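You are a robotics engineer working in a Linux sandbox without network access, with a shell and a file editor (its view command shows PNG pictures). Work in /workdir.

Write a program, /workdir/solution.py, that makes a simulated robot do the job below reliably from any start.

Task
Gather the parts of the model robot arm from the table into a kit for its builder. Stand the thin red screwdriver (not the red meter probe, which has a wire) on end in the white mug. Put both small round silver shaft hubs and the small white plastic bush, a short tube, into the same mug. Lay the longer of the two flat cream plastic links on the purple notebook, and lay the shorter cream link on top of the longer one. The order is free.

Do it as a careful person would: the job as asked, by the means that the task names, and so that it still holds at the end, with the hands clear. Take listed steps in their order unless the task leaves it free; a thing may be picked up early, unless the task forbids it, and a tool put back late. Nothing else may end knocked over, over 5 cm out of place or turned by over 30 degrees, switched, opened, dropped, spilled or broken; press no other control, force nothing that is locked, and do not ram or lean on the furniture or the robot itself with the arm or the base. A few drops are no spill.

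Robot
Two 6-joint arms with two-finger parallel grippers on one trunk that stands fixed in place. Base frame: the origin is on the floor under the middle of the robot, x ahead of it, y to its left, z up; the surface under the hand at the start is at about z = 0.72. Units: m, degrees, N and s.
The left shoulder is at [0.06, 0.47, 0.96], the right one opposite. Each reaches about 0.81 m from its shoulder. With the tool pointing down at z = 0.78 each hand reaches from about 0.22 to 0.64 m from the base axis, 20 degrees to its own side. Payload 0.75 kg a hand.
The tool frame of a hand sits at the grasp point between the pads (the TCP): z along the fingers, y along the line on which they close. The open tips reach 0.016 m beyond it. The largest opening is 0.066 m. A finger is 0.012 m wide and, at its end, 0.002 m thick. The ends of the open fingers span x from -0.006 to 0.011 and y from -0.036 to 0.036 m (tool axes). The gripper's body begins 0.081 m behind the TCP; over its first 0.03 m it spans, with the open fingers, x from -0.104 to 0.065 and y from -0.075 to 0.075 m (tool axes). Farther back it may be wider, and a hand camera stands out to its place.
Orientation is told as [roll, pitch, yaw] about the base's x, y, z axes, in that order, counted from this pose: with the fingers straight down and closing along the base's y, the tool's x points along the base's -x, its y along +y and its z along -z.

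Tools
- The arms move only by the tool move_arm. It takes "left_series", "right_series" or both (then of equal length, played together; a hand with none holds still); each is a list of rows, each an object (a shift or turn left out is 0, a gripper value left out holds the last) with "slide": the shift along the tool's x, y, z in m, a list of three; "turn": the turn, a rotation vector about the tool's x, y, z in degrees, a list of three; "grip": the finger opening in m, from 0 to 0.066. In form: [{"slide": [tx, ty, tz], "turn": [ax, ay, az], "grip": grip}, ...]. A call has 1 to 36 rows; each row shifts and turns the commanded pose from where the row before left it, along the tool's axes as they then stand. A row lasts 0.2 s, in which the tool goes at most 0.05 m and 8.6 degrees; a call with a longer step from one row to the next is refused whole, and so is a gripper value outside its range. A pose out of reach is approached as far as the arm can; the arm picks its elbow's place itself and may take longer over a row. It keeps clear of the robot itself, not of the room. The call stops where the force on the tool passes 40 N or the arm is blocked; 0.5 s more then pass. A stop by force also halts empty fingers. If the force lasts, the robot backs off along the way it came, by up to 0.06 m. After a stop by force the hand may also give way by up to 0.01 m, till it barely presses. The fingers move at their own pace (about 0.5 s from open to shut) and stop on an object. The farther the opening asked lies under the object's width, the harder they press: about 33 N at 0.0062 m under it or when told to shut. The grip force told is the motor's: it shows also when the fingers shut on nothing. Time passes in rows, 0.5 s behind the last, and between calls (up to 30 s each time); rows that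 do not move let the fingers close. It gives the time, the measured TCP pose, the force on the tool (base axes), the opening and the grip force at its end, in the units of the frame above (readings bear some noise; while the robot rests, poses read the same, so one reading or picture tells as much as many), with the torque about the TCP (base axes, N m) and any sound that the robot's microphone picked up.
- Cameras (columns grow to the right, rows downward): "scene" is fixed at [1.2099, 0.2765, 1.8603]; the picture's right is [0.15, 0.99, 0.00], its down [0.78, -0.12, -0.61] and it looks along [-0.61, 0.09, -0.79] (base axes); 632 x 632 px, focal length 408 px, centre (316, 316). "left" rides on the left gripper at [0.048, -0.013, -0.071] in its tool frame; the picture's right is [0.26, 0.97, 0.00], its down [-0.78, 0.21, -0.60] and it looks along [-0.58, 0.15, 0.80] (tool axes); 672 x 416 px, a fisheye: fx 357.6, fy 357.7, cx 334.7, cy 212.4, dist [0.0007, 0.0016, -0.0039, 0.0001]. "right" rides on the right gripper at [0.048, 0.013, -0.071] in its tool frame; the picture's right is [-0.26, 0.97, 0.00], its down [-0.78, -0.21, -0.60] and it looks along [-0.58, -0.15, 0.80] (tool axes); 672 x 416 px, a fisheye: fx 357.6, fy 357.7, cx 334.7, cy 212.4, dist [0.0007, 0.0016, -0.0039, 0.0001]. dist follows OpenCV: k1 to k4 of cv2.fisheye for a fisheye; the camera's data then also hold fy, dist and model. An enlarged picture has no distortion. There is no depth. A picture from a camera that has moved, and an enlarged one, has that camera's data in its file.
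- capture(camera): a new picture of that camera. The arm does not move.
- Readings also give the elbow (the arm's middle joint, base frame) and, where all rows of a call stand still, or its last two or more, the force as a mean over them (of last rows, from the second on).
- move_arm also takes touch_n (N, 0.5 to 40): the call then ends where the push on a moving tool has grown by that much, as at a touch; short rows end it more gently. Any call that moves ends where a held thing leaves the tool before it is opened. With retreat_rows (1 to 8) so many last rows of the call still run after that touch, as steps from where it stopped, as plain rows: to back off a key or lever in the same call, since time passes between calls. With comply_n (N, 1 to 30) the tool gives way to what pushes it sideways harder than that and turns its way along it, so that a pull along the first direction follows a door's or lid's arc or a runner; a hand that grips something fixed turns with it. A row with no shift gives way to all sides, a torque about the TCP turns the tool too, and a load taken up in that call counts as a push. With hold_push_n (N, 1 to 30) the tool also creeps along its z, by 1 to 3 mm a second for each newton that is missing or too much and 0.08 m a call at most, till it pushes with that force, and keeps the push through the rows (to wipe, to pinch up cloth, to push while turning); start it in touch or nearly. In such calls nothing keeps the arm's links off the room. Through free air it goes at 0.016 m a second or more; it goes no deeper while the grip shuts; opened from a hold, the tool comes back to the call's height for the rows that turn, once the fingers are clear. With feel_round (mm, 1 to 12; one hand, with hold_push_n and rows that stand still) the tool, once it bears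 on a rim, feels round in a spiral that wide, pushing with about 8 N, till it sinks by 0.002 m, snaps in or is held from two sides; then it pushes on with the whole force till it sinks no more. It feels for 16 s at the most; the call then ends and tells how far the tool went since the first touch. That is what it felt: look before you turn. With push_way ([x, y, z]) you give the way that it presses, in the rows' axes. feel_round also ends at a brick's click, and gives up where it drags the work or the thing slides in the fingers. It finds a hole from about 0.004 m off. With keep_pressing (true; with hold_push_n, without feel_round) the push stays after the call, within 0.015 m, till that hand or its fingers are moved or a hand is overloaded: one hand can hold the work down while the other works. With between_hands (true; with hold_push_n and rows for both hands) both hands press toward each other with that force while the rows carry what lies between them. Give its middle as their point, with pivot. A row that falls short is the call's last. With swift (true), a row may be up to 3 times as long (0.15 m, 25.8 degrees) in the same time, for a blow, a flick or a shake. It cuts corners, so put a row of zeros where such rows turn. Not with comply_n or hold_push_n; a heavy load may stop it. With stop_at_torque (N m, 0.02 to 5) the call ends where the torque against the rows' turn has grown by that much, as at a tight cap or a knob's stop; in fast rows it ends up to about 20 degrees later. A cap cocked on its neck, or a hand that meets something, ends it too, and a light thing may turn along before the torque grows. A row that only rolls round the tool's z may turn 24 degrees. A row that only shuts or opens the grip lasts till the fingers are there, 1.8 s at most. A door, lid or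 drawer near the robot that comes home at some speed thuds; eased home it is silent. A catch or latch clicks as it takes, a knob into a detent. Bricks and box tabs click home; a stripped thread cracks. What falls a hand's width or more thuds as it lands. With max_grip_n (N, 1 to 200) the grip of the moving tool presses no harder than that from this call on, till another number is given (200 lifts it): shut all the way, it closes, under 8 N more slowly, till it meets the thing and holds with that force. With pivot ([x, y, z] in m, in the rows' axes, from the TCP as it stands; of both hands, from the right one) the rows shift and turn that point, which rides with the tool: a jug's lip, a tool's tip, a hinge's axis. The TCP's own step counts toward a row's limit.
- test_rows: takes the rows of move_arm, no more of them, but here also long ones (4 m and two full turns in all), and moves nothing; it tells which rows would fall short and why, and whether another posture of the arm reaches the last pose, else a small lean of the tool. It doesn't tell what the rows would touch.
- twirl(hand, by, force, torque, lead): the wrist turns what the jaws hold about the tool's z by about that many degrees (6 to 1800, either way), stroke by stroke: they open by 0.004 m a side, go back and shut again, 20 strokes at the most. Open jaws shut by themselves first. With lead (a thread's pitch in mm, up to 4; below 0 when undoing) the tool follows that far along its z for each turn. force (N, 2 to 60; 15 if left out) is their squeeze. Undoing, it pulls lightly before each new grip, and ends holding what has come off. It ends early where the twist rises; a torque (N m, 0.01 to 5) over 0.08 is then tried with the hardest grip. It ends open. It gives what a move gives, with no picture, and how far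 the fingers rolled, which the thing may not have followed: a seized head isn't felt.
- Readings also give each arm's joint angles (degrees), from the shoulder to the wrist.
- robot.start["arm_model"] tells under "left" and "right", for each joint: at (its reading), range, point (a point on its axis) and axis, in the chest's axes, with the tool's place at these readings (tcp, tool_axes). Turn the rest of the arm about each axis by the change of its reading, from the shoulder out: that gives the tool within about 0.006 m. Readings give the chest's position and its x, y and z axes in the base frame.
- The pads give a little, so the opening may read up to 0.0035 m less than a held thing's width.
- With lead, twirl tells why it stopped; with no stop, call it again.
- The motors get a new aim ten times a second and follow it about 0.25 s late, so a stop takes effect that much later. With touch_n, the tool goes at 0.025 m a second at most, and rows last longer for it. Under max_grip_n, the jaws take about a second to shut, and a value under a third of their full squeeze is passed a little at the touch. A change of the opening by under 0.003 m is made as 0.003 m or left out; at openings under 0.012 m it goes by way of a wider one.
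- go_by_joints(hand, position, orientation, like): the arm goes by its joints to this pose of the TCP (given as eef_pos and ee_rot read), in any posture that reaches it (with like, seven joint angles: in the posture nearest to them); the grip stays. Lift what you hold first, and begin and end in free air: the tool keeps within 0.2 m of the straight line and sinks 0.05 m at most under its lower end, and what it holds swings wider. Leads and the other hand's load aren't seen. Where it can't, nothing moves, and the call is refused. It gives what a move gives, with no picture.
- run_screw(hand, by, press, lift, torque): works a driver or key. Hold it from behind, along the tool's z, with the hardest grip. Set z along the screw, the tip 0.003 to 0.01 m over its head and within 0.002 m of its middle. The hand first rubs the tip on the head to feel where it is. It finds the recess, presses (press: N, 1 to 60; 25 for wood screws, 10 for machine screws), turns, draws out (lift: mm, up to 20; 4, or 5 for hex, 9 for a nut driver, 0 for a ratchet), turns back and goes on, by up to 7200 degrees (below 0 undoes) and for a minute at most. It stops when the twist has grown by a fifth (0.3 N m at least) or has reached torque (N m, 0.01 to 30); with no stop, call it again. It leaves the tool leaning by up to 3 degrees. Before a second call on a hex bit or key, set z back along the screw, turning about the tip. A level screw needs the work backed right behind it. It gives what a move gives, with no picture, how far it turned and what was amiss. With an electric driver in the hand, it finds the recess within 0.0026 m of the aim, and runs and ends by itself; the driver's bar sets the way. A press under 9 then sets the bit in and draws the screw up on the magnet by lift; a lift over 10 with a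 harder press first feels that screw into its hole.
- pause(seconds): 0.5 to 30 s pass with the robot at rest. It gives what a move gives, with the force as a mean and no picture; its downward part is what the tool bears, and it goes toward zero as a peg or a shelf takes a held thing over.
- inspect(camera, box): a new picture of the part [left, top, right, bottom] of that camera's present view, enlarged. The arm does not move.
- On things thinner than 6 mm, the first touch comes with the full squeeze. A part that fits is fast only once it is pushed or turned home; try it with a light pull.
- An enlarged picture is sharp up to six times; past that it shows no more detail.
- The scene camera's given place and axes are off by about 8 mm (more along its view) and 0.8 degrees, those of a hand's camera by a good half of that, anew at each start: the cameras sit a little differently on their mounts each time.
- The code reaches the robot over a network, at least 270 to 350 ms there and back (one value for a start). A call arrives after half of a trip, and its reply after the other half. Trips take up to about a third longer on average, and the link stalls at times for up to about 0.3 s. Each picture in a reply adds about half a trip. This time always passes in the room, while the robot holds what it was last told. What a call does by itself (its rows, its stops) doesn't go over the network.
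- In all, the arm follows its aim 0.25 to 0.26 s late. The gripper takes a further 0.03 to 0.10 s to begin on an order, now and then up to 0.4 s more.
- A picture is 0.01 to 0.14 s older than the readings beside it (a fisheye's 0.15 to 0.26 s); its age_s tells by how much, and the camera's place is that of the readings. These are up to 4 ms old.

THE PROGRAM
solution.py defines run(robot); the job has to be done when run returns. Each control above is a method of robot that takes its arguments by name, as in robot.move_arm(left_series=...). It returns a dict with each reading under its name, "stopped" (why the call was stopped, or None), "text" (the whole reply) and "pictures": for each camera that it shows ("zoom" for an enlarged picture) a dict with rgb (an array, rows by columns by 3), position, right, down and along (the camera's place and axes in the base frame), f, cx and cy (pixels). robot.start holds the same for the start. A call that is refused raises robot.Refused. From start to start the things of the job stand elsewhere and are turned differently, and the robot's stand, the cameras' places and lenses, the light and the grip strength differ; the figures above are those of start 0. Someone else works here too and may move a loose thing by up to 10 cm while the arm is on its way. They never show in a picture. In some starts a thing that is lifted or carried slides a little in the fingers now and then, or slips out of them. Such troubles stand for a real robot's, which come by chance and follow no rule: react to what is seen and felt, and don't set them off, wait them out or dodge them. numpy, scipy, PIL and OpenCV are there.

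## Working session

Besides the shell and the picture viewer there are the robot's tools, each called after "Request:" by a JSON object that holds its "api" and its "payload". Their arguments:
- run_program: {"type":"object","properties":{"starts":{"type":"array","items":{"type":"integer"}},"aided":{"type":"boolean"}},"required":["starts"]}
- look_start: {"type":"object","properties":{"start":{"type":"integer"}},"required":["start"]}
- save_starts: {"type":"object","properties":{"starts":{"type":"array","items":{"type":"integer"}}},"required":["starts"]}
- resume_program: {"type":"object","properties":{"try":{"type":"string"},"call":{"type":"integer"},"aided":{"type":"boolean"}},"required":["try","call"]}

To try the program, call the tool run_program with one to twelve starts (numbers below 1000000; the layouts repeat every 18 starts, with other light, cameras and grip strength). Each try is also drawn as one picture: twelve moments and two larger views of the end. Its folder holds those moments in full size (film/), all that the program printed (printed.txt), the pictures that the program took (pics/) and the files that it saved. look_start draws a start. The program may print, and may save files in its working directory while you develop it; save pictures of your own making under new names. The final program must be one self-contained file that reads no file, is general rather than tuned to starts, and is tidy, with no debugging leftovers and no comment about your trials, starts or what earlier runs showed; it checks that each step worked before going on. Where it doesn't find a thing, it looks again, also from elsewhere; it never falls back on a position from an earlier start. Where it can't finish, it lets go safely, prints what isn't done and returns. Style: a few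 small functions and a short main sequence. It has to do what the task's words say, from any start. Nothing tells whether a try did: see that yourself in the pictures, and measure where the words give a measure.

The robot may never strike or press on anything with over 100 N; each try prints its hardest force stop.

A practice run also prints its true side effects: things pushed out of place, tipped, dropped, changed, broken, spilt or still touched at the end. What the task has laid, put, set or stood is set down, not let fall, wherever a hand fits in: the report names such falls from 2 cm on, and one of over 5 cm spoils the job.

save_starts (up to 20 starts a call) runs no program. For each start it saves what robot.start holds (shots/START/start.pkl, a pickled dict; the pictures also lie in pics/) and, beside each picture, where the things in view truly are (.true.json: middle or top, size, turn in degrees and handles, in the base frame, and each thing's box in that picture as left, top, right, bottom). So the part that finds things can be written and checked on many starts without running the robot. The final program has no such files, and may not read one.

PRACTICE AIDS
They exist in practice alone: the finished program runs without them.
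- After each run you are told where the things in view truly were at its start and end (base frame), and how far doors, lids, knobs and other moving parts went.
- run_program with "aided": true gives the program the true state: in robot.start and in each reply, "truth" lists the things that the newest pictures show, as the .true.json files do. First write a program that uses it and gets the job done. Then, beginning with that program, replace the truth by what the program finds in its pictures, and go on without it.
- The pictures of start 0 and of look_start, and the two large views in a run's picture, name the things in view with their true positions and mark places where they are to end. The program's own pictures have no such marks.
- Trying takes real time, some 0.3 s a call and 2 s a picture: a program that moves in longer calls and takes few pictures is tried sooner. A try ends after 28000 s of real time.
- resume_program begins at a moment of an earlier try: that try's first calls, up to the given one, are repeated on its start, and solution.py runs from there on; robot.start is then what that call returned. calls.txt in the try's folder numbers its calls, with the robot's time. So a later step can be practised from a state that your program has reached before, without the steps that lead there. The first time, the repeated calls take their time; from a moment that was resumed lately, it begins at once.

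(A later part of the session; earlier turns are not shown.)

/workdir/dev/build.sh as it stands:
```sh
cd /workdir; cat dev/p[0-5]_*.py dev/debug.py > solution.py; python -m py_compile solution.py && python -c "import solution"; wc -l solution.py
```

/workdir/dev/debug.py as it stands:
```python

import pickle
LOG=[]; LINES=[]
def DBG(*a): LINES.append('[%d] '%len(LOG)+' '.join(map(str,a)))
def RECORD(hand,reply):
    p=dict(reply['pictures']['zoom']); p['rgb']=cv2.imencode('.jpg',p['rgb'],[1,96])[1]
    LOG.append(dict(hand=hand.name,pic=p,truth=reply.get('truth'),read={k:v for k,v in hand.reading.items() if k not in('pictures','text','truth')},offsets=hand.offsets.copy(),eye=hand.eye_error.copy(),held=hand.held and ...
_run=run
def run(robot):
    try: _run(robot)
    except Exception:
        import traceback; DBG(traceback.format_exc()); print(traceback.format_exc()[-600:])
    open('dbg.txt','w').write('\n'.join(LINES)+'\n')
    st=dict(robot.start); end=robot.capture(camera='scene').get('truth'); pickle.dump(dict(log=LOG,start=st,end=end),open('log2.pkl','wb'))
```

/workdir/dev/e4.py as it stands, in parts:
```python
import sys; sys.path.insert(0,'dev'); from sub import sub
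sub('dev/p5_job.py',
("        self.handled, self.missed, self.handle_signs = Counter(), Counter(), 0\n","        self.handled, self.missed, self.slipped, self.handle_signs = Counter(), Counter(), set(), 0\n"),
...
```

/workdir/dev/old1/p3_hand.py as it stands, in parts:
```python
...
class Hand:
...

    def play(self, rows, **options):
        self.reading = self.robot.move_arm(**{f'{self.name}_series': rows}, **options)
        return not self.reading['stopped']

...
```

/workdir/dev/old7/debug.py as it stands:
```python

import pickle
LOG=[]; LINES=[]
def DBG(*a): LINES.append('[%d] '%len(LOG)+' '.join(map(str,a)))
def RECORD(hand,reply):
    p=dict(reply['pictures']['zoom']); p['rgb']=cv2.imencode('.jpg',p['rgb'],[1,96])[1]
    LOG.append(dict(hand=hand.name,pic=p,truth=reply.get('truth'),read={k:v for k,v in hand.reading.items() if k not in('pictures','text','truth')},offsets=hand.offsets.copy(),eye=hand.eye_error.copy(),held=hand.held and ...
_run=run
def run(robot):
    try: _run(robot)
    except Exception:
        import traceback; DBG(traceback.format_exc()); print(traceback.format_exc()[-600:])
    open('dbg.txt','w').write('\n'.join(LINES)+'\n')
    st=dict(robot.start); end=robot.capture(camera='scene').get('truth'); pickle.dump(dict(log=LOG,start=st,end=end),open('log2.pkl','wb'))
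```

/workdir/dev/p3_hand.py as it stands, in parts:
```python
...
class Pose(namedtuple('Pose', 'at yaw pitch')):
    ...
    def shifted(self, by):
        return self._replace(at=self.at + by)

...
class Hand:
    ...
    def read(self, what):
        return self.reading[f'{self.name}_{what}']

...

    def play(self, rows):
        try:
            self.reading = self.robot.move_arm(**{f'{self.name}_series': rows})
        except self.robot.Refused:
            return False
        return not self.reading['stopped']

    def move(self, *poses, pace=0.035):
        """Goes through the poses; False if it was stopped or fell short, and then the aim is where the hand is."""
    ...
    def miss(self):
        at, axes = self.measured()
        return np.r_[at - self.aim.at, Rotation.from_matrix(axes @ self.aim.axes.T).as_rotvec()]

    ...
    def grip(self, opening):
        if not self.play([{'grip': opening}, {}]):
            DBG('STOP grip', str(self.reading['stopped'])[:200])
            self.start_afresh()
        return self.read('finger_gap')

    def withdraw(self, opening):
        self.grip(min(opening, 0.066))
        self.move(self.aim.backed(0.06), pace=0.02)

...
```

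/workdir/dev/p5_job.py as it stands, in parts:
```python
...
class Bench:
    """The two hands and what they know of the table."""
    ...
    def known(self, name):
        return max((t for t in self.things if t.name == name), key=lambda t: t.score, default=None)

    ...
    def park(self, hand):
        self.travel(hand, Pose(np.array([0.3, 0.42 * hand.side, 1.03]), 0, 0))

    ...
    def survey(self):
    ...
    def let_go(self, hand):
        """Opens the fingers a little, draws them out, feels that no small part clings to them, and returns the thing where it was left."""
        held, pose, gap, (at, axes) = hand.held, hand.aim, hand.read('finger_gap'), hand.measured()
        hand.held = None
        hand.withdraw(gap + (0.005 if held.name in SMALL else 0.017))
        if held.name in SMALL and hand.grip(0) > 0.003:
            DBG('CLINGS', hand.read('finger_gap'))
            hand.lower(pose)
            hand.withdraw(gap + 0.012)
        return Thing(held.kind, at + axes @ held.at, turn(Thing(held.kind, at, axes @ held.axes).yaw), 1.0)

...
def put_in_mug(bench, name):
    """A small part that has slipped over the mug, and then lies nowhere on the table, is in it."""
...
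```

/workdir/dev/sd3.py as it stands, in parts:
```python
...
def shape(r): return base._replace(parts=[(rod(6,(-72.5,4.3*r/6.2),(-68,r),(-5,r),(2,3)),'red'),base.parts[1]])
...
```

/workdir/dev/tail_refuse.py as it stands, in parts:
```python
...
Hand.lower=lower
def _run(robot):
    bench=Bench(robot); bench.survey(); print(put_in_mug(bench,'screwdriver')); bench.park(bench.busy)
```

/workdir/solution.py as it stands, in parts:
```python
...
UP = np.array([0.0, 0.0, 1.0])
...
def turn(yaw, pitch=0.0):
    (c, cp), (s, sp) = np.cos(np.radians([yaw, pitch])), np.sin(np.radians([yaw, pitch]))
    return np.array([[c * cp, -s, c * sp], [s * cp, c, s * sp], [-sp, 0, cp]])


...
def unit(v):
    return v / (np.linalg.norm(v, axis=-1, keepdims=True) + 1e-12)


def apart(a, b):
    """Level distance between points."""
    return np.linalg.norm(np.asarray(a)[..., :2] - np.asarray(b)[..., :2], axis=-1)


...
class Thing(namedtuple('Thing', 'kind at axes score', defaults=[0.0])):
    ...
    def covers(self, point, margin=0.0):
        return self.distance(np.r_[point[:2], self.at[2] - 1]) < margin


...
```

Request:
{"api": "run_program", "payload": {"starts": [138,139,140,141,142,143,144,145,146,147,148,149]}}

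```text
start 138: the program ran to its end; ended at 483 s after 213 calls; force stops 0; side effects: none; picture: runs/028_start138/film.png
truly, at the start (base frame, m): insulated screwdriver middle [0.387, 0.293, 0.726], turned 158.0 degrees; mug middle [0.394, -0.337, 0.767], turned 159.0 degrees; motor stand middle [0.747, 0.904, 0.799], turned -98.0 degrees; shaft hub middle [0.261, 0.013, 0.726], turned -95.0 degrees; shaft hub middle [0.301, -0.026, 0.726], turned 87.0 degrees; nylon bush middle [0.324, -0.172, 0.73], turned -170.0 degrees; long link middle [0.314, 0.165, 0.728], turned 3.0 degrees; notebook middle [0.449, -0.06, 0.729], turned -90.0 degrees; short link middle [0.421, 0.083, 0.728], turned 4.0 degrees; spray button middle [0.69, -0.18, 0.844], slid to -0.0 (shut 0.0, open 0.006); wiring sheet middle [0.55, -0.33, 0.72], its own corners [[0.483, -0.22, 0.72], [0.469, -0.43, 0.721], [0.616, -0.44, 0.721], [0.631, -0.231, 0.72]], 100% lying open; iron cord middle [0.632, -0.059, 0.726]; alcohol sprayer middle [0.69, -0.18, 0.776], turned -90.0 degrees; rechargeable cell middle [0.67, -0.227, 0.727], turned -82.0 degrees; circuit board middle [0.52, 0.16, 0.726], turned -85.0 degrees
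truly, at the end (base frame, m): insulated screwdriver middle [0.43, -0.325, 0.798], turned 163.0 degrees; mug middle [0.394, -0.337, 0.767], turned 159.0 degrees; motor stand middle [0.747, 0.904, 0.799], turned -98.0 degrees; shaft hub middle [0.415, -0.344, 0.733], turned -94.0 degrees; shaft hub middle [0.387, -0.343, 0.733], turned 86.0 degrees; nylon bush middle [0.413, -0.347, 0.749], turned 179.0 degrees; long link middle [0.449, -0.063, 0.744], turned 150.0 degrees; notebook middle [0.448, -0.059, 0.729], turned -90.0 degrees; short link middle [0.481, -0.079, 0.761], turned 149.0 degrees; wiring sheet middle [0.55, -0.33, 0.72], its own corners [[0.483, -0.22, 0.72], [0.469, -0.43, 0.721], [0.616, -0.44, 0.721], [0.631, -0.231, 0.72]], 100% lying open; red meter lead middle [0.59, 0.535, 0.726]; test probe middle [0.504, 0.69, 0.726], turned -90.0 degrees
truly, parts that move: spray button slides from 0 (shut) to 6 (open) mm: -0 at the start, -0 to -0 on the way, -0 at the end; space bar slides from 0 (shut) to 2 (open) mm: -0 at the start, -0 to -0 on the way, -0 at the end; enter key slides from 0 (shut) to 2 (open) mm: -0 at the start, -0 to -0 on the way, -0 at the end; solder wire slides from 0 (shut) to 45 (open) mm: 0 at the start, 0 to 0 on the way, 0 at the end; kitchen scale tare button slides from 0 (shut) to 2 (open) mm: -0 at the start, -0 to -0 on the way, -0 at the end; sprung minus contact slides from 0 (shut) to 4 (open) mm: -0 at the start, -0 to -0 on the way, -0 at the end
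The kit is complete.

start 139: the program ran to its end; ended at 422 s after 194 calls; force stops 0; side effects: none; picture: runs/028_start139/film.png
truly, at the start (base frame, m): insulated screwdriver middle [0.421, 0.388, 0.726], turned 22.0 degrees; mug middle [0.319, -0.325, 0.767], turned 122.0 degrees; motor stand middle [0.747, 0.954, 0.799], turned -98.0 degrees; shaft hub middle [0.252, 0.014, 0.726], turned -18.0 degrees; shaft hub middle [0.252, -0.127, 0.726], turned -94.0 degrees; nylon bush middle [0.328, -0.206, 0.73], turned 53.0 degrees; long link middle [0.295, 0.181, 0.728], turned -167.0 degrees; notebook middle [0.445, -0.006, 0.726], turned -9.0 degrees; short link middle [0.419, 0.202, 0.728], turned -104.0 degrees; circuit board middle [0.52, 0.21, 0.726], turned -85.0 degrees; cross screwdriver middle [0.63, 0.17, 0.735], turned -86.0 degrees; spray button middle [0.69, -0.13, 0.844], slid to -0.0 (shut 0.0, open 0.006); wiring sheet middle [0.55, -0.28, 0.72], its own corners [[0.483, -0.17, 0.72], [0.469, -0.38, 0.721], [0.616, -0.39, 0.721], [0.631, -0.181, 0.72]], 100% lying open; pen middle [0.68, 0.12, 0.725], turned -78.0 degrees; iron cord middle [0.632, -0.009, 0.726]; alcohol sprayer middle [0.69, -0.13, 0.776], turned -90.0 degrees
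truly, at the end (base frame, m): insulated screwdriver middle [0.331, -0.366, 0.798], turned 22.0 degrees; mug middle [0.319, -0.325, 0.767], turned 122.0 degrees; motor stand middle [0.747, 0.954, 0.799], turned -98.0 degrees; shaft hub middle [0.331, -0.341, 0.733], turned -47.0 degrees; shaft hub middle [0.352, -0.34, 0.737], turned -84.0 degrees; nylon bush middle [0.329, -0.319, 0.74], turned -45.0 degrees; long link middle [0.447, -0.011, 0.741], turned -84.0 degrees; notebook middle [0.445, -0.006, 0.726], turned -9.0 degrees; short link middle [0.443, 0.026, 0.758], turned -85.0 degrees; wiring sheet middle [0.55, -0.28, 0.72], its own corners [[0.483, -0.17, 0.72], [0.469, -0.38, 0.721], [0.616, -0.39, 0.721], [0.631, -0.181, 0.72]], 100% lying open; circuit board middle [0.52, 0.21, 0.726], turned -85.0 degrees
truly, parts that move: spray button slides from 0 (shut) to 6 (open) mm: -0 at the start, -0 to -0 on the way, -0 at the end; enter key slides from 0 (shut) to 2 (open) mm: -0 at the start, -0 to -0 on the way, -0 at the end; space bar slides from 0 (shut) to 2 (open) mm: -0 at the start, -0 to -0 on the way, -0 at the end; heat dial turns from 0 (shut) to 270 (open) degrees: 0 at the start, 0 to 0 on the way, 0 at the end
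The kit is complete.

start 140: the program ran to its end; ended at 461 s after 204 calls; force stops 0; side effects: none; picture: runs/028_start140/film.png
truly, at the start (base frame, m): insulated screwdriver middle [0.483, 0.428, 0.726], turned -40.0 degrees; mug middle [0.381, -0.209, 0.767], turned -82.0 degrees; motor stand middle [0.847, 0.954, 0.799], turned -98.0 degrees; shaft hub middle [0.415, 0.031, 0.726], turned -83.0 degrees; shaft hub middle [0.382, -0.089, 0.726], turned -24.0 degrees; nylon bush middle [0.4, -0.02, 0.73], turned 139.0 degrees; long link middle [0.412, 0.242, 0.728], turned 72.0 degrees; notebook middle [0.553, -0.051, 0.729], turned 173.0 degrees; short link middle [0.481, 0.111, 0.728], turned 7.0 degrees
truly, at the end (base frame, m): insulated screwdriver middle [0.374, -0.167, 0.797], turned 169.0 degrees; mug middle [0.381, -0.209, 0.767], turned -81.0 degrees; motor stand middle [0.847, 0.954, 0.799], turned -98.0 degrees; shaft hub middle [0.376, -0.195, 0.733], turned -83.0 degrees; shaft hub middle [0.393, -0.178, 0.733], turned -125.0 degrees; nylon bush middle [0.392, -0.208, 0.74], turned -59.0 degrees; long link middle [0.55, -0.051, 0.743], turned -52.0 degrees; notebook middle [0.552, -0.05, 0.728], turned 174.0 degrees; short link middle [0.524, -0.024, 0.76], turned -67.0 degrees
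truly, parts that move: spray button slides from 0 (shut) to 6 (open) mm: -0 at the start, -0 to -0 on the way, -0 at the end; enter key slides from 0 (shut) to 2 (open) mm: -0 at the start, -0 to -0 on the way, -0 at the end; space bar slides from 0 (shut) to 2 (open) mm: -0 at the start, -0 to -0 on the way, -0 at the end
The kit is complete.

start 141: the program ran to its end; ended at 430 s after 195 calls; force stops 0; side effects: none; picture: runs/028_start141/film.png
truly, at the start (base frame, m): insulated screwdriver middle [0.339, 0.253, 0.726], turned 170.0 degrees; mug middle [0.44, -0.292, 0.767], turned -76.0 degrees; motor stand middle [0.847, 0.954, 0.799], turned -98.0 degrees; shaft hub middle [0.341, -0.077, 0.726], turned 9.0 degrees; shaft hub middle [0.41, -0.045, 0.726], turned 18.0 degrees; nylon bush middle [0.336, -0.164, 0.73], turned 147.0 degrees; long link middle [0.41, 0.169, 0.728], turned -90.0 degrees; notebook middle [0.543, -0.063, 0.729], turned -90.0 degrees; short link middle [0.443, 0.289, 0.728], turned 5.0 degrees
truly, at the end (base frame, m): insulated screwdriver middle [0.426, -0.277, 0.787], turned -85.0 degrees; mug middle [0.44, -0.292, 0.767], turned -75.0 degrees; motor stand middle [0.847, 0.954, 0.799], turned -98.0 degrees; shaft hub middle [0.44, -0.3, 0.737], turned 49.0 degrees; nylon bush middle [0.451, -0.273, 0.742], turned -152.0 degrees; long link middle [0.544, -0.069, 0.744], turned -61.0 degrees; notebook middle [0.542, -0.062, 0.729], turned -90.0 degrees; short link middle [0.53, -0.04, 0.76], turned -61.0 degrees
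truly, parts that move: spray button slides from 0 (shut) to 6 (open) mm: -0 at the start, -0 to -0 on the way, -0 at the end; top pedestal drawer slides from 0 (shut) to 455 (open) mm: 0 at the start, 0 to 0 on the way, 0 at the end; enter key slides from 0 (shut) to 2 (open) mm: -0 at the start, -0 to -0 on the way, -0 at the end
The kit is complete.

start 142: the program ran to its end; ended at 424 s after 194 calls; force stops 0; side effects: none; picture: runs/028_start142/film.png
truly, at the start (base frame, m): insulated screwdriver middle [0.36, 0.368, 0.726], turned 57.0 degrees; mug middle [0.416, -0.38, 0.767], turned 110.0 degrees; motor stand middle [0.797, 0.904, 0.799], turned -98.0 degrees; shaft hub middle [0.357, -0.119, 0.726], turned -148.0 degrees; shaft hub middle [0.41, -0.207, 0.726], turned 146.0 degrees; nylon bush middle [0.328, -0.058, 0.73], turned 47.0 degrees; long link middle [0.34, 0.23, 0.728], turned -15.0 degrees; notebook middle [0.496, 0.009, 0.729], turned -82.0 degrees; short link middle [0.505, 0.287, 0.728], turned 4.0 degrees; spray button middle [0.74, -0.18, 0.844], slid to -0.0 (shut 0.0, open 0.006); iron cord middle [0.681, -0.059, 0.726]; circuit board middle [0.57, 0.16, 0.726], turned -85.0 degrees; wiring sheet middle [0.6, -0.33, 0.72], its own corners [[0.534, -0.22, 0.72], [0.519, -0.43, 0.721], [0.666, -0.44, 0.721], [0.681, -0.23, 0.72]], 100% lying open
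truly, at the end (base frame, m): insulated screwdriver middle [0.424, -0.423, 0.798], turned 33.0 degrees; mug middle [0.416, -0.38, 0.767], turned 110.0 degrees; motor stand middle [0.797, 0.904, 0.799], turned -98.0 degrees; shaft hub middle [0.421, -0.398, 0.745], turned -177.0 degrees; shaft hub middle [0.424, -0.4, 0.733], turned 115.0 degrees; nylon bush middle [0.425, -0.376, 0.74], turned -52.0 degrees; long link middle [0.495, 0.005, 0.743], turned 158.0 degrees; notebook middle [0.495, 0.01, 0.728], turned -82.0 degrees; short link middle [0.543, -0.023, 0.761], turned -67.0 degrees; wiring sheet middle [0.6, -0.33, 0.72], its own corners [[0.534, -0.22, 0.72], [0.519, -0.43, 0.721], [0.666, -0.44, 0.721], [0.681, -0.23, 0.72]], 100% lying open
truly, parts that move: spray button slides from 0 (shut) to 6 (open) mm: -0 at the start, -0 to -0 on the way, -0 at the end; space bar slides from 0 (shut) to 2 (open) mm: -0 at the start, -0 to -0 on the way, -0 at the end; enter key slides from 0 (shut) to 2 (open) mm: -0 at the start, -0 to -0 on the way, -0 at the end; top pedestal drawer slides from 0 (shut) to 455 (open) mm: 0 at the start, 0 to 0 on the way, 0 at the end
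The kit is complete.

start 143: the program ran to its end; ended at 491 s after 228 calls; force stops 0; side effects: none; picture: runs/028_start143/film.png
truly, at the start (base frame, m): insulated screwdriver middle [0.343, 0.307, 0.726], turned -96.0 degrees; mug middle [0.455, -0.288, 0.767], turned 60.0 degrees; motor stand middle [0.797, 0.904, 0.799], turned -98.0 degrees; shaft hub middle [0.417, 0.075, 0.726], turned -84.0 degrees; shaft hub middle [0.391, -0.166, 0.726], turned -93.0 degrees; nylon bush middle [0.293, -0.208, 0.73], turned 60.0 degrees; long link middle [0.336, 0.129, 0.728], turned 74.0 degrees; notebook middle [0.494, -0.091, 0.729], turned 3.0 degrees; short link middle [0.463, 0.222, 0.728], turned 85.0 degrees; circuit board middle [0.57, 0.16, 0.726], turned -85.0 degrees
truly, at the end (base frame, m): insulated screwdriver middle [0.455, -0.303, 0.787], turned 56.0 degrees; mug middle [0.455, -0.288, 0.767], turned 60.0 degrees; motor stand middle [0.797, 0.904, 0.799], turned -98.0 degrees; shaft hub middle [0.442, -0.311, 0.733], turned -60.0 degrees; shaft hub middle [0.448, -0.28, 0.735], turned 18.0 degrees; nylon bush middle [0.464, -0.312, 0.738], turned 65.0 degrees; long link middle [0.498, -0.092, 0.744], turned 108.0 degrees; notebook middle [0.494, -0.091, 0.729], turned 3.0 degrees; short link middle [0.506, -0.127, 0.761], turned 106.0 degrees; wiring sheet middle [0.6, -0.33, 0.72], its own corners [[0.534, -0.22, 0.72], [0.519, -0.43, 0.721], [0.666, -0.44, 0.721], [0.681, -0.23, 0.72]], 100% lying open
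truly, parts that move: spray button slides from 0 (shut) to 6 (open) mm: -0 at the start, -0 to -0 on the way, -0 at the end; space bar slides from 0 (shut) to 2 (open) mm: -0 at the start, -0 to -0 on the way, -0 at the end; enter key slides from 0 (shut) to 2 (open) mm: -0 at the start, -0 to -0 on the way, -0 at the end; sprung minus contact slides from 0 (shut) to 4 (open) mm: -0 at the start, -0 to -0 on the way, -0 at the end; kitchen scale tare button slides from 0 (shut) to 2 (open) mm: -0 at the start, -0 to -0 on the way, -0 at the end
The kit is complete.

start 144: the program ran to its end; ended at 439 s after 196 calls; force stops 0; side effects: none; picture: runs/028_start144/film.png
truly, at the start (base frame, m): insulated screwdriver middle [0.379, 0.519, 0.726], turned -104.0 degrees; mug middle [0.426, -0.323, 0.767], turned 168.0 degrees; motor stand middle [0.797, 0.954, 0.799], turned -98.0 degrees; shaft hub middle [0.328, -0.004, 0.726], turned -18.0 degrees; shaft hub middle [0.281, 0.031, 0.726], turned -165.0 degrees; nylon bush middle [0.345, -0.179, 0.73], turned 94.0 degrees; long link middle [0.371, 0.213, 0.728], turned -82.0 degrees; notebook middle [0.499, -0.025, 0.728], turned 173.0 degrees; short link middle [0.461, 0.293, 0.728], turned 90.0 degrees; spray button middle [0.74, -0.13, 0.844], slid to -0.0 (shut 0.0, open 0.006); iron cord middle [0.682, -0.009, 0.726]; wiring sheet middle [0.6, -0.28, 0.72], its own corners [[0.534, -0.17, 0.72], [0.519, -0.38, 0.721], [0.666, -0.39, 0.721], [0.681, -0.18, 0.72]], 100% lying open; circuit board middle [0.57, 0.21, 0.726], turned -85.0 degrees
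truly, at the end (base frame, m): insulated screwdriver middle [0.444, -0.352, 0.797], turned -32.0 degrees; mug middle [0.426, -0.323, 0.767], turned 167.0 degrees; motor stand middle [0.797, 0.954, 0.799], turned -98.0 degrees; shaft hub middle [0.459, -0.325, 0.737], turned -62.0 degrees; shaft hub middle [0.442, -0.324, 0.733], turned -167.0 degrees; nylon bush middle [0.423, -0.315, 0.74], turned 13.0 degrees; long link middle [0.496, -0.028, 0.743], turned -67.0 degrees; notebook middle [0.499, -0.025, 0.728], turned 173.0 degrees; short link middle [0.481, 0.005, 0.76], turned -68.0 degrees; wiring sheet middle [0.6, -0.28, 0.72], its own corners [[0.534, -0.17, 0.72], [0.519, -0.38, 0.721], [0.666, -0.39, 0.721], [0.681, -0.18, 0.72]], 100% lying open
truly, parts that move: spray button slides from 0 (shut) to 6 (open) mm: -0 at the start, -0 to -0 on the way, -0 at the end; enter key slides from 0 (shut) to 2 (open) mm: -0 at the start, -0 to -0 on the way, -0 at the end; space bar slides from 0 (shut) to 2 (open) mm: -0 at the start, -0 to -0 on the way, -0 at the end; kitchen scale tare button slides from 0 (shut) to 2 (open) mm: -0 at the start, -0 to -0 on the way, -0 at the end; printed wheel turns from 0 (shut) to 360 (open) degrees: 0 at the start, 0 to 0 on the way, 0 at the end
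The kit is complete.

start 145: the program ran to its end; ended at 500 s after 224 calls; force stops 0; side effects: none; picture: runs/028_start145/film.png
truly, at the start (base frame, m): insulated screwdriver middle [0.384, 0.364, 0.726], turned 43.0 degrees; mug middle [0.43, -0.388, 0.767], turned 175.0 degrees; motor stand middle [0.797, 0.854, 0.799], turned -98.0 degrees; shaft hub middle [0.311, -0.153, 0.726], turned -138.0 degrees; shaft hub middle [0.404, -0.24, 0.726], turned -127.0 degrees; nylon bush middle [0.32, -0.308, 0.73], turned -130.0 degrees; long link middle [0.328, 0.056, 0.728], turned -53.0 degrees; notebook middle [0.516, -0.078, 0.729], turned 89.0 degrees; short link middle [0.497, 0.22, 0.728], turned -145.0 degrees; circuit board middle [0.57, 0.11, 0.726], turned -85.0 degrees; cross screwdriver middle [0.68, 0.07, 0.735], turned -86.0 degrees
truly, at the end (base frame, m): insulated screwdriver middle [0.449, -0.399, 0.787], turned 172.0 degrees; mug middle [0.43, -0.388, 0.767], turned 175.0 degrees; motor stand middle [0.797, 0.854, 0.799], turned -98.0 degrees; shaft hub middle [0.453, -0.388, 0.733], turned -139.0 degrees; shaft hub middle [0.451, -0.389, 0.745], turned -127.0 degrees; nylon bush middle [0.459, -0.408, 0.737], turned -147.0 degrees; long link middle [0.519, -0.075, 0.744], turned -165.0 degrees; notebook middle [0.516, -0.078, 0.729], turned 89.0 degrees; short link middle [0.556, -0.066, 0.761], turned -165.0 degrees; wiring sheet middle [0.6, -0.38, 0.72], its own corners [[0.533, -0.27, 0.72], [0.519, -0.48, 0.721], [0.666, -0.49, 0.721], [0.681, -0.281, 0.72]], 100% lying open; test probe middle [0.554, 0.64, 0.726], turned -90.0 degrees
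truly, parts that move: spray button slides from 0 (shut) to 6 (open) mm: -0 at the start, -0 to -0 on the way, -0 at the end; space bar slides from 0 (shut) to 2 (open) mm: -0 at the start, -0 to -0 on the way, -0 at the end; enter key slides from 0 (shut) to 2 (open) mm: -0 at the start, -0 to -0 on the way, -0 at the end; top pedestal drawer slides from 0 (shut) to 455 (open) mm: 0 at the start, 0 to 0 on the way, 0 at the end; sprung minus contact slides from 0 (shut) to 4 (open) mm: -0 at the start, -0 to -0 on the way, -0 at the end
The kit is complete.

start 146: the program ran to its end; ended at 691 s after 292 calls; force stops 0; side effects: none; picture: runs/028_start146/film.png
truly, at the start (base frame, m): insulated screwdriver middle [0.398, 0.385, 0.726], turned 162.0 degrees; mug middle [0.357, -0.332, 0.767], turned -100.0 degrees; motor stand middle [0.847, 0.854, 0.799], turned -98.0 degrees; shaft hub middle [0.355, -0.188, 0.726], turned 162.0 degrees; shaft hub middle [0.356, -0.034, 0.726], turned 33.0 degrees; nylon bush middle [0.448, -0.12, 0.73], turned 60.0 degrees; long link middle [0.375, 0.163, 0.728], turned 40.0 degrees; notebook middle [0.561, -0.104, 0.729], turned 5.0 degrees; short link middle [0.508, 0.135, 0.728], turned -62.0 degrees
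truly, at the end (base frame, m): insulated screwdriver middle [0.352, -0.318, 0.787], turned 83.0 degrees; mug middle [0.357, -0.332, 0.767], turned -100.0 degrees; motor stand middle [0.847, 0.854, 0.799], turned -98.0 degrees; shaft hub middle [0.36, -0.313, 0.733], turned 103.0 degrees; shaft hub middle [0.382, -0.299, 0.737], turned 153.0 degrees; nylon bush middle [0.346, -0.331, 0.74], turned -87.0 degrees; long link middle [0.566, -0.101, 0.744], turned 80.0 degrees; notebook middle [0.561, -0.104, 0.729], turned 5.0 degrees; short link middle [0.565, -0.135, 0.761], turned 65.0 degrees
truly, parts that move: spray button slides from 0 (shut) to 6 (open) mm: -0 at the start, -0 to -0 on the way, -0 at the end; top pedestal drawer slides from 0 (shut) to 455 (open) mm: 0 at the start, 0 to 0 on the way, 0 at the end; enter key slides from 0 (shut) to 2 (open) mm: -0 at the start, -0 to -0 on the way, -0 at the end; printed wheel turns from 0 (shut) to 360 (open) degrees: 0 at the start, 0 to 0 on the way, 0 at the end; space bar slides from 0 (shut) to 2 (open) mm: -0 at the start, -0 to -0 on the way, -0 at the end
The kit is complete.

start 147: the program ran to its end; ended at 507 s after 229 calls; force stops 0; side effects: none; picture: runs/028_start147/film.png
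truly, at the start (base frame, m): insulated screwdriver middle [0.277, 0.398, 0.726], turned 0.0 degrees; mug middle [0.395, -0.336, 0.767], turned 89.0 degrees; motor stand middle [0.797, 0.854, 0.799], turned -98.0 degrees; shaft hub middle [0.299, -0.009, 0.726], turned 151.0 degrees; shaft hub middle [0.292, -0.208, 0.726], turned -123.0 degrees; nylon bush middle [0.292, -0.332, 0.73], turned 89.0 degrees; long link middle [0.383, 0.206, 0.728], turned -21.0 degrees; notebook middle [0.502, -0.134, 0.729], turned 178.0 degrees; short link middle [0.52, 0.029, 0.728], turned 9.0 degrees; circuit board middle [0.57, 0.11, 0.726], turned -85.0 degrees; spray button middle [0.74, -0.23, 0.844], slid to -0.0 (shut 0.0, open 0.006); wiring sheet middle [0.6, -0.38, 0.72], its own corners [[0.533, -0.27, 0.72], [0.519, -0.48, 0.721], [0.666, -0.49, 0.721], [0.681, -0.281, 0.72]], 100% lying open; iron cord middle [0.681, -0.109, 0.726]; alcohol sprayer middle [0.74, -0.23, 0.776], turned -90.0 degrees; cross screwdriver middle [0.68, 0.07, 0.735], turned -86.0 degrees; rechargeable cell middle [0.72, -0.277, 0.727], turned -82.0 degrees
truly, at the end (base frame, m): insulated screwdriver middle [0.407, -0.372, 0.797], turned 90.0 degrees; mug middle [0.394, -0.335, 0.767], turned 91.0 degrees; motor stand middle [0.797, 0.854, 0.799], turned -98.0 degrees; shaft hub middle [0.396, -0.356, 0.734], turned 148.0 degrees; shaft hub middle [0.416, -0.347, 0.737], turned -80.0 degrees; nylon bush middle [0.392, -0.331, 0.74], turned -89.0 degrees; long link middle [0.497, -0.137, 0.743], turned -92.0 degrees; notebook middle [0.502, -0.134, 0.729], turned 178.0 degrees; short link middle [0.505, -0.093, 0.761], turned -32.0 degrees; wiring sheet middle [0.6, -0.38, 0.72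], its own corners [[0.533, -0.27, 0.72], [0.519, -0.48, 0.721], [0.666, -0.49, 0.721], [0.681, -0.281, 0.72]], 100% lying open; test probe middle [0.554, 0.64, 0.726], turned -90.0 degrees
truly, parts that move: spray button slides from 0 (shut) to 6 (open) mm: -0 at the start, -0 to -0 on the way, -0 at the end; space bar slides from 0 (shut) to 2 (open) mm: -0 at the start, -0 to -0 on the way, -0 at the end; enter key slides from 0 (shut) to 2 (open) mm: -0 at the start, -0 to -0 on the way, -0 at the end
The kit is complete.

start 148: the program ran to its end; ended at 455 s after 211 calls; force stops 0; side effects: none; picture: runs/028_start148/film.png
truly, at the start (base frame, m): insulated screwdriver middle [0.435, 0.435, 0.726], turned 164.0 degrees; mug middle [0.384, -0.3, 0.767], turned -60.0 degrees; motor stand middle [0.797, 0.904, 0.799], turned -98.0 degrees; shaft hub middle [0.295, -0.139, 0.726], turned -36.0 degrees; shaft hub middle [0.365, -0.007, 0.726], turned -113.0 degrees; nylon bush middle [0.289, -0.046, 0.73], turned 22.0 degrees; long link middle [0.398, 0.162, 0.728], turned -86.0 degrees; notebook middle [0.493, -0.097, 0.729], turned -171.0 degrees; short link middle [0.488, 0.175, 0.728], turned -114.0 degrees; circuit board middle [0.57, 0.16, 0.726], turned -85.0 degrees; spray button middle [0.74, -0.18, 0.844], slid to -0.0 (shut 0.0, open 0.006); iron cord middle [0.682, -0.058, 0.726]; wiring sheet middle [0.6, -0.33, 0.72], its own corners [[0.534, -0.22, 0.72], [0.519, -0.43, 0.721], [0.666, -0.44, 0.721], [0.681, -0.23, 0.72]], 100% lying open
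truly, at the end (base frame, m): insulated screwdriver middle [0.384, -0.264, 0.796], turned 153.0 degrees; mug middle [0.384, -0.301, 0.767], turned -60.0 degrees; motor stand middle [0.797, 0.904, 0.799], turned -98.0 degrees; shaft hub middle [0.375, -0.293, 0.733], turned -71.0 degrees; shaft hub middle [0.357, -0.284, 0.733], turned -155.0 degrees; nylon bush middle [0.397, -0.279, 0.74], turned 140.0 degrees; long link middle [0.488, -0.097, 0.743], turned -67.0 degrees; notebook middle [0.492, -0.096, 0.728], turned -172.0 degrees; short link middle [0.471, -0.064, 0.76], turned -67.0 degrees; wiring sheet middle [0.6, -0.33, 0.72], its own corners [[0.534, -0.22, 0.72], [0.519, -0.43, 0.721], [0.666, -0.44, 0.721], [0.681, -0.23, 0.72]], 100% lying open
truly, parts that move: spray button slides from 0 (shut) to 6 (open) mm: -0 at the start, -0 to -0 on the way, -0 at the end; space bar slides from 0 (shut) to 2 (open) mm: -0 at the start, -0 to -0 on the way, -0 at the end; enter key slides from 0 (shut) to 2 (open) mm: -0 at the start, -0 to -0 on the way, -0 at the end; heat dial turns from 0 (shut) to 270 (open) degrees: 0 at the start, 0 to 0 on the way, 0 at the end; printed wheel turns from 0 (shut) to 360 (open) degrees: 0 at the start, 0 to 0 on the way, 0 at the end
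The kit is complete.

start 149: the program ran to its end; ended at 439 s after 196 calls; force stops 0; side effects: none; picture: runs/028_start149/film.png
truly, at the start (base frame, m): insulated screwdriver middle [0.467, 0.317, 0.726], turned 18.0 degrees; mug middle [0.432, -0.341, 0.767], turned 96.0 degrees; motor stand middle [0.797, 0.854, 0.799], turned -98.0 degrees; shaft hub middle [0.3, 0.047, 0.726], turned 6.0 degrees; shaft hub middle [0.424, -0.208, 0.726], turned 84.0 degrees; nylon bush middle [0.312, -0.269, 0.73], turned 163.0 degrees; long link middle [0.34, 0.209, 0.728], turned -168.0 degrees; notebook middle [0.468, -0.088, 0.726], turned -97.0 degrees; short link middle [0.388, 0.078, 0.728], turned -26.0 degrees; circuit board middle [0.57, 0.11, 0.726], turned -85.0 degrees
truly, at the end (base frame, m): insulated screwdriver middle [0.453, -0.34, 0.799], turned 104.0 degrees; mug middle [0.432, -0.341, 0.767], turned 96.0 degrees; motor stand middle [0.797, 0.854, 0.799], turned -98.0 degrees; shaft hub middle [0.426, -0.381, 0.735], turned -25.0 degrees; shaft hub middle [0.434, -0.359, 0.733], turned 25.0 degrees; nylon bush middle [0.434, -0.359, 0.749], turned 120.0 degrees; long link middle [0.464, -0.089, 0.741], turned -37.0 degrees; notebook middle [0.467, -0.087, 0.726], turned -97.0 degrees; short link middle [0.433, -0.068, 0.758], turned -51.0 degrees; wiring sheet middle [0.6, -0.38, 0.72], its own corners [[0.534, -0.27, 0.72], [0.519, -0.48, 0.721], [0.666, -0.49, 0.721], [0.681, -0.28, 0.72]], 100% lying open; test probe middle [0.554, 0.64, 0.726], turned -90.0 degrees
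truly, parts that move: spray button slides from 0 (shut) to 6 (open) mm: -0 at the start, -0 to -0 on the way, -0 at the end; space bar slides from 0 (shut) to 2 (open) mm: -0 at the start, -0 to -0 on the way, -0 at the end; enter key slides from 0 (shut) to 2 (open) mm: -0 at the start, -0 to -0 on the way, -0 at the end; solder wire slides from 0 (shut) to 45 (open) mm: 0 at the start, 0 to 0 on the way, 0 at the end; sprung minus contact slides from 0 (shut) to 4 (open) mm: -0 at the start, -0 to -0 on the way, -0 at the end
The kit is complete.
```

```bash
cd /workdir && mkdir -p dev/old8 && cp dev/p[0-5]_*.py dev/debug.py solution.py dev/old8/ && ls runs/028_start141/pics | tail -8; ls runs/028_start141; python - <<'EOF'
import glob,cv2,numpy as np
rows=[]
for s in (141,143,145,146):
    fs=sorted(glob.glob(f'runs/028_start{s}/pics/*zoom*.png')+glob.glob(f'runs/028_start{s}/pics/*zoom*.jpg'))
    print(s,len(fs),[f.split('/')[-1] for f in fs[-7:]])
    ims=[cv2.resize(cv2.imread(f),(300,300),interpolation=cv2.INTER_AREA) for f in (fs[-6],fs[-3],fs[-2],fs[-1])]
    cv2.putText(ims[0],str(s),(4,18),0,.6,(0,255,255),2); rows.append(np.hstack(ims))
cv2.imwrite('dev/m1.png',np.vstack(rows))
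EOF
```

```text
208_zoom.json
208_zoom.png
216_zoom.json
216_zoom.png
221_zoom.json
221_zoom.png
223_zoom.json
223_zoom.png
calls.txt
film
film.png
pics
printed.txt
solution.py
141 48 ['194_zoom.png', '196_zoom.png', '200_zoom.png', '208_zoom.png', '216_zoom.png', '221_zoom.png', '223_zoom.png']
143 53 ['225_zoom.png', '232_zoom.png', '241_zoom.png', '244_zoom.png', '252_zoom.png', '257_zoom.png', '259_zoom.png']
145 54 ['226_zoom.png', '228_zoom.png', '232_zoom.png', '240_zoom.png', '248_zoom.png', '254_zoom.png', '256_zoom.png']
146 70 ['302_zoom.png', '304_zoom.png', '309_zoom.png', '316_zoom.png', '323_zoom.png', '329_zoom.png', '331_zoom.png']
```

View /workdir/dev/m1.png

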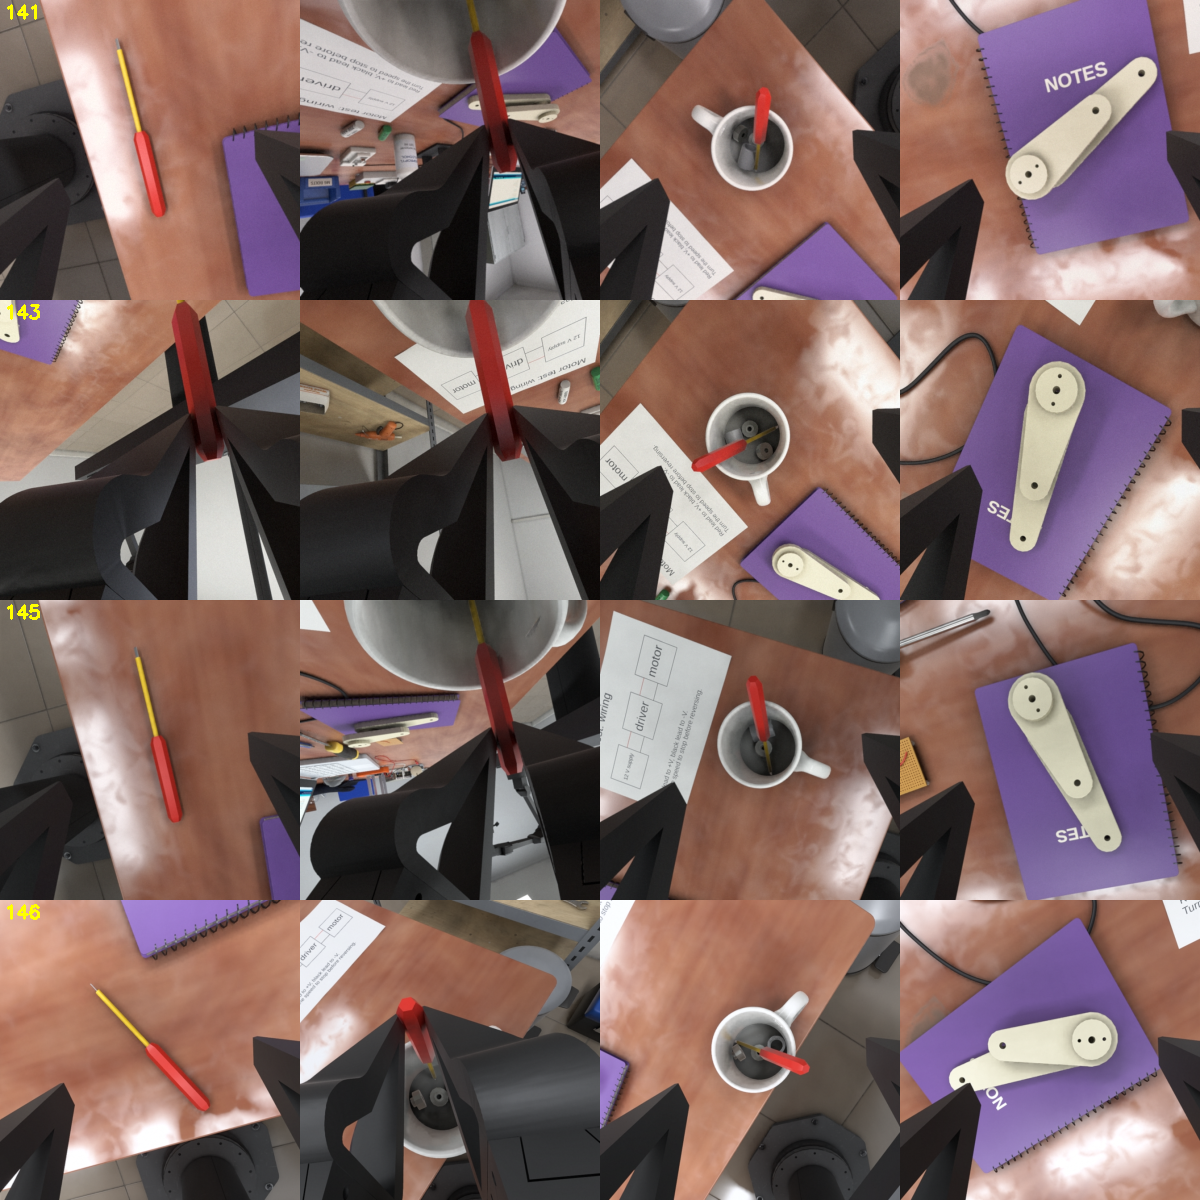

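```bash
cd /workdir && python - <<'EOF'
import glob,cv2,numpy as np
fs=sorted(glob.glob('runs/028_start141/pics/*zoom.png'))
ims=[]
for i,f in enumerate(fs[12:],12):
    im=cv2.resize(cv2.imread(f),(150,150),interpolation=cv2.INTER_AREA); cv2.putText(im,str(i),(2,14),0,.5,(0,255,255),1); ims.append(im)
while len(ims)%9: ims.append(ims[0]*0)
top=np.vstack([np.hstack(ims[i:i+9]) for i in range(0,len(ims),9)])
def crop(f):
    im=cv2.imread(f); h=im.shape[0]; c=im[int(h*.33):int(h*.67),int(h*.33):int(h*.67)]
    return cv2.resize((255*(c/255.)**.6).astype(np.uint8),(450,450),interpolation=cv2.INTER_CUBIC)
cv2.imwrite('dev/m1.png',np.vstack([top,np.hstack([crop(fs[-7]),crop(fs[-2]),np.zeros((450,450,3),np.uint8)])]))
EOF
```

```text
(no output)
```

View /workdir/dev/m1.png

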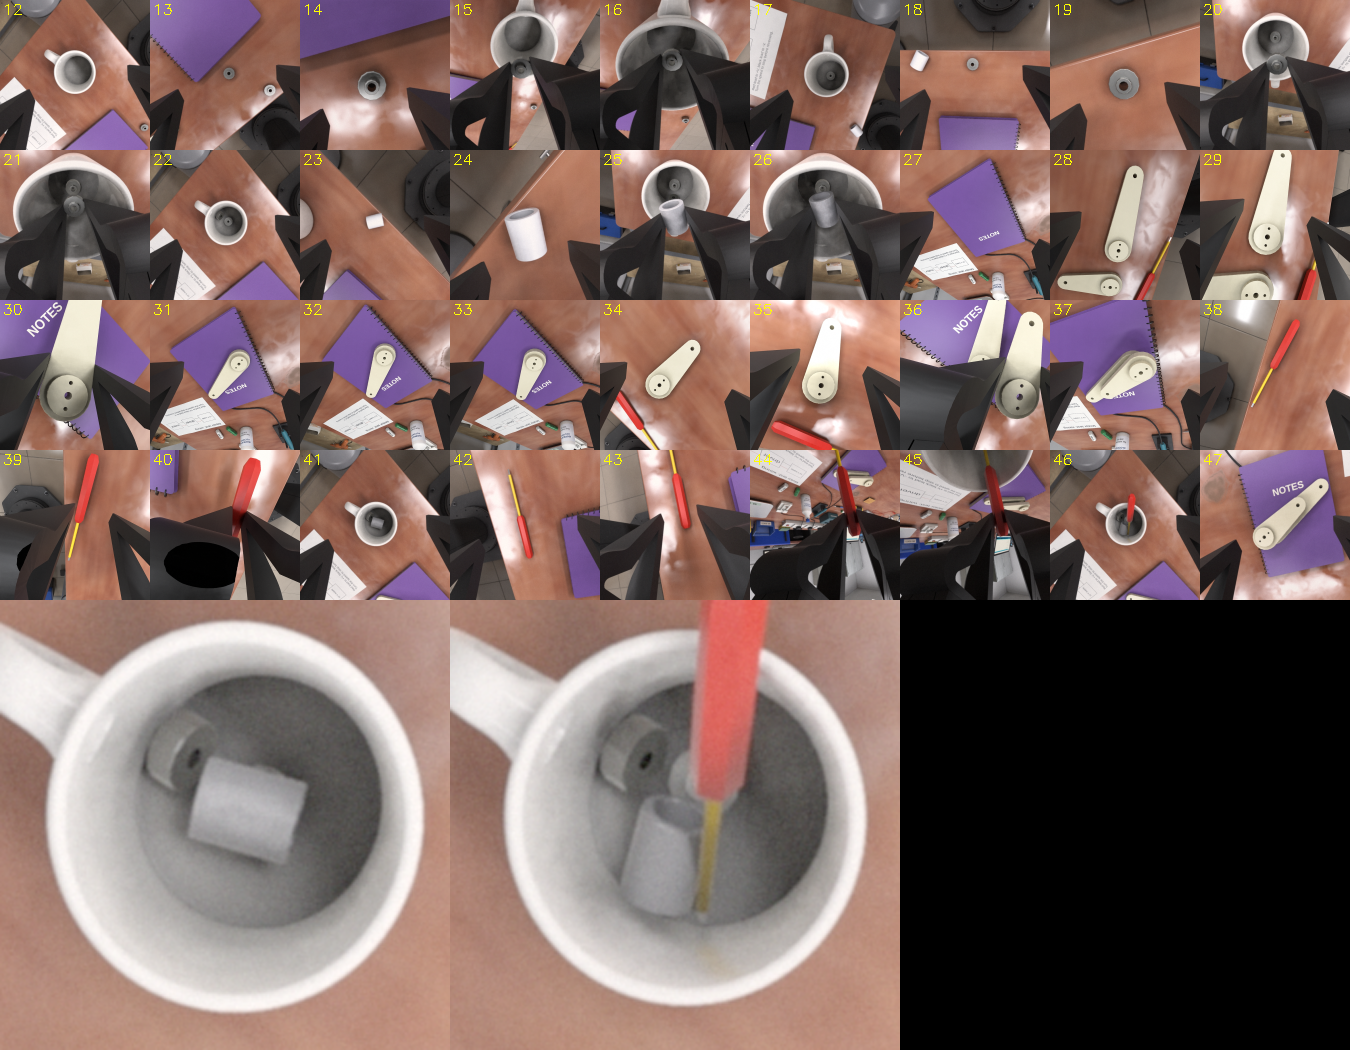

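```bash
cd /workdir && python - <<'EOF'
import sys; sys.path.insert(0,'dev'); from sub import sub
sub('dev/p3_hand.py',
('''    def play(self, rows):
        try:
            self.reading = self.robot.move_arm(**{f'{self.name}_series': rows})''','''    def play(self, rows, **options):
        try:
            self.reading = self.robot.move_arm(**{f'{self.name}_series': rows}, **options)'''),
('''    def withdraw(self''','''    def ease_off(self, shift):
        """Shifts with so light a grip that the thing slides in the fingers till it rests on what it meets, and parts them."""
        self.play([{}, {}], max_grip_n=2)
        DBG('light', self.read('finger_gap'), self.read('finger_force')); PEEK(self)
        self.move(self.aim.shifted(shift), pace=0.003)
        DBG('eased', np.round(self.miss() * 1e3, 1), self.read('finger_gap'), self.read('finger_force')); PEEK(self)
        self.grip(0.017)
        self.play([{}], max_grip_n=200)

    def withdraw(self'''))
sub('dev/p5_job.py',
('''        hand.held = None
        hand.withdraw(gap''','''        hand.held = None
        if held.kind == 'screwdriver' and self.known('mug').covers(at):
            hand.ease_off(0.005 * unit((at - self.known('mug').at) * [1, 1, 0]) - 0.006 * UP)
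        hand.withdraw(gap'''))
s=open('dev/debug.py').read()
if 'PEEK' not in s:
    s=s.replace('_run=run','''def PEEK(hand):
    T=hand.robot.capture(camera='scene').get('truth') or []
    g=lambda n:[t for t in T if t['name']==n]
    if g('mug') and g('insulated screwdriver'):
        m,t=g('mug')[0],g('insulated screwdriver')[0]; c=np.array(m['centre'])-.019*turn(m['yaw'])[:,0]
        DBG('PEEK r %.0f foot %.0f top %.0f mugtop %.0f'%(1e3*apart(c,t['centre']),*(1e3*(np.array(t['foot_top_z'])-.72)),1e3*(m['foot_top_z'][1]-.72)))
_run=run''')
    open('dev/debug.py','w').write(s)
open('dev/tail_sd.py','w').write('''
def _run(robot):
    bench=Bench(robot); bench.survey(); put_in_mug(bench,'screwdriver'); PEEK(bench.busy); bench.park(bench.busy); print('\\n'.join(l for l in LINES if any(k in l for k in('PEEK','light','eased'))))
''')
EOF
sh dev/build.sh && cat dev/tail_sd.py >> solution.py
```

```text
1238 solution.py
```

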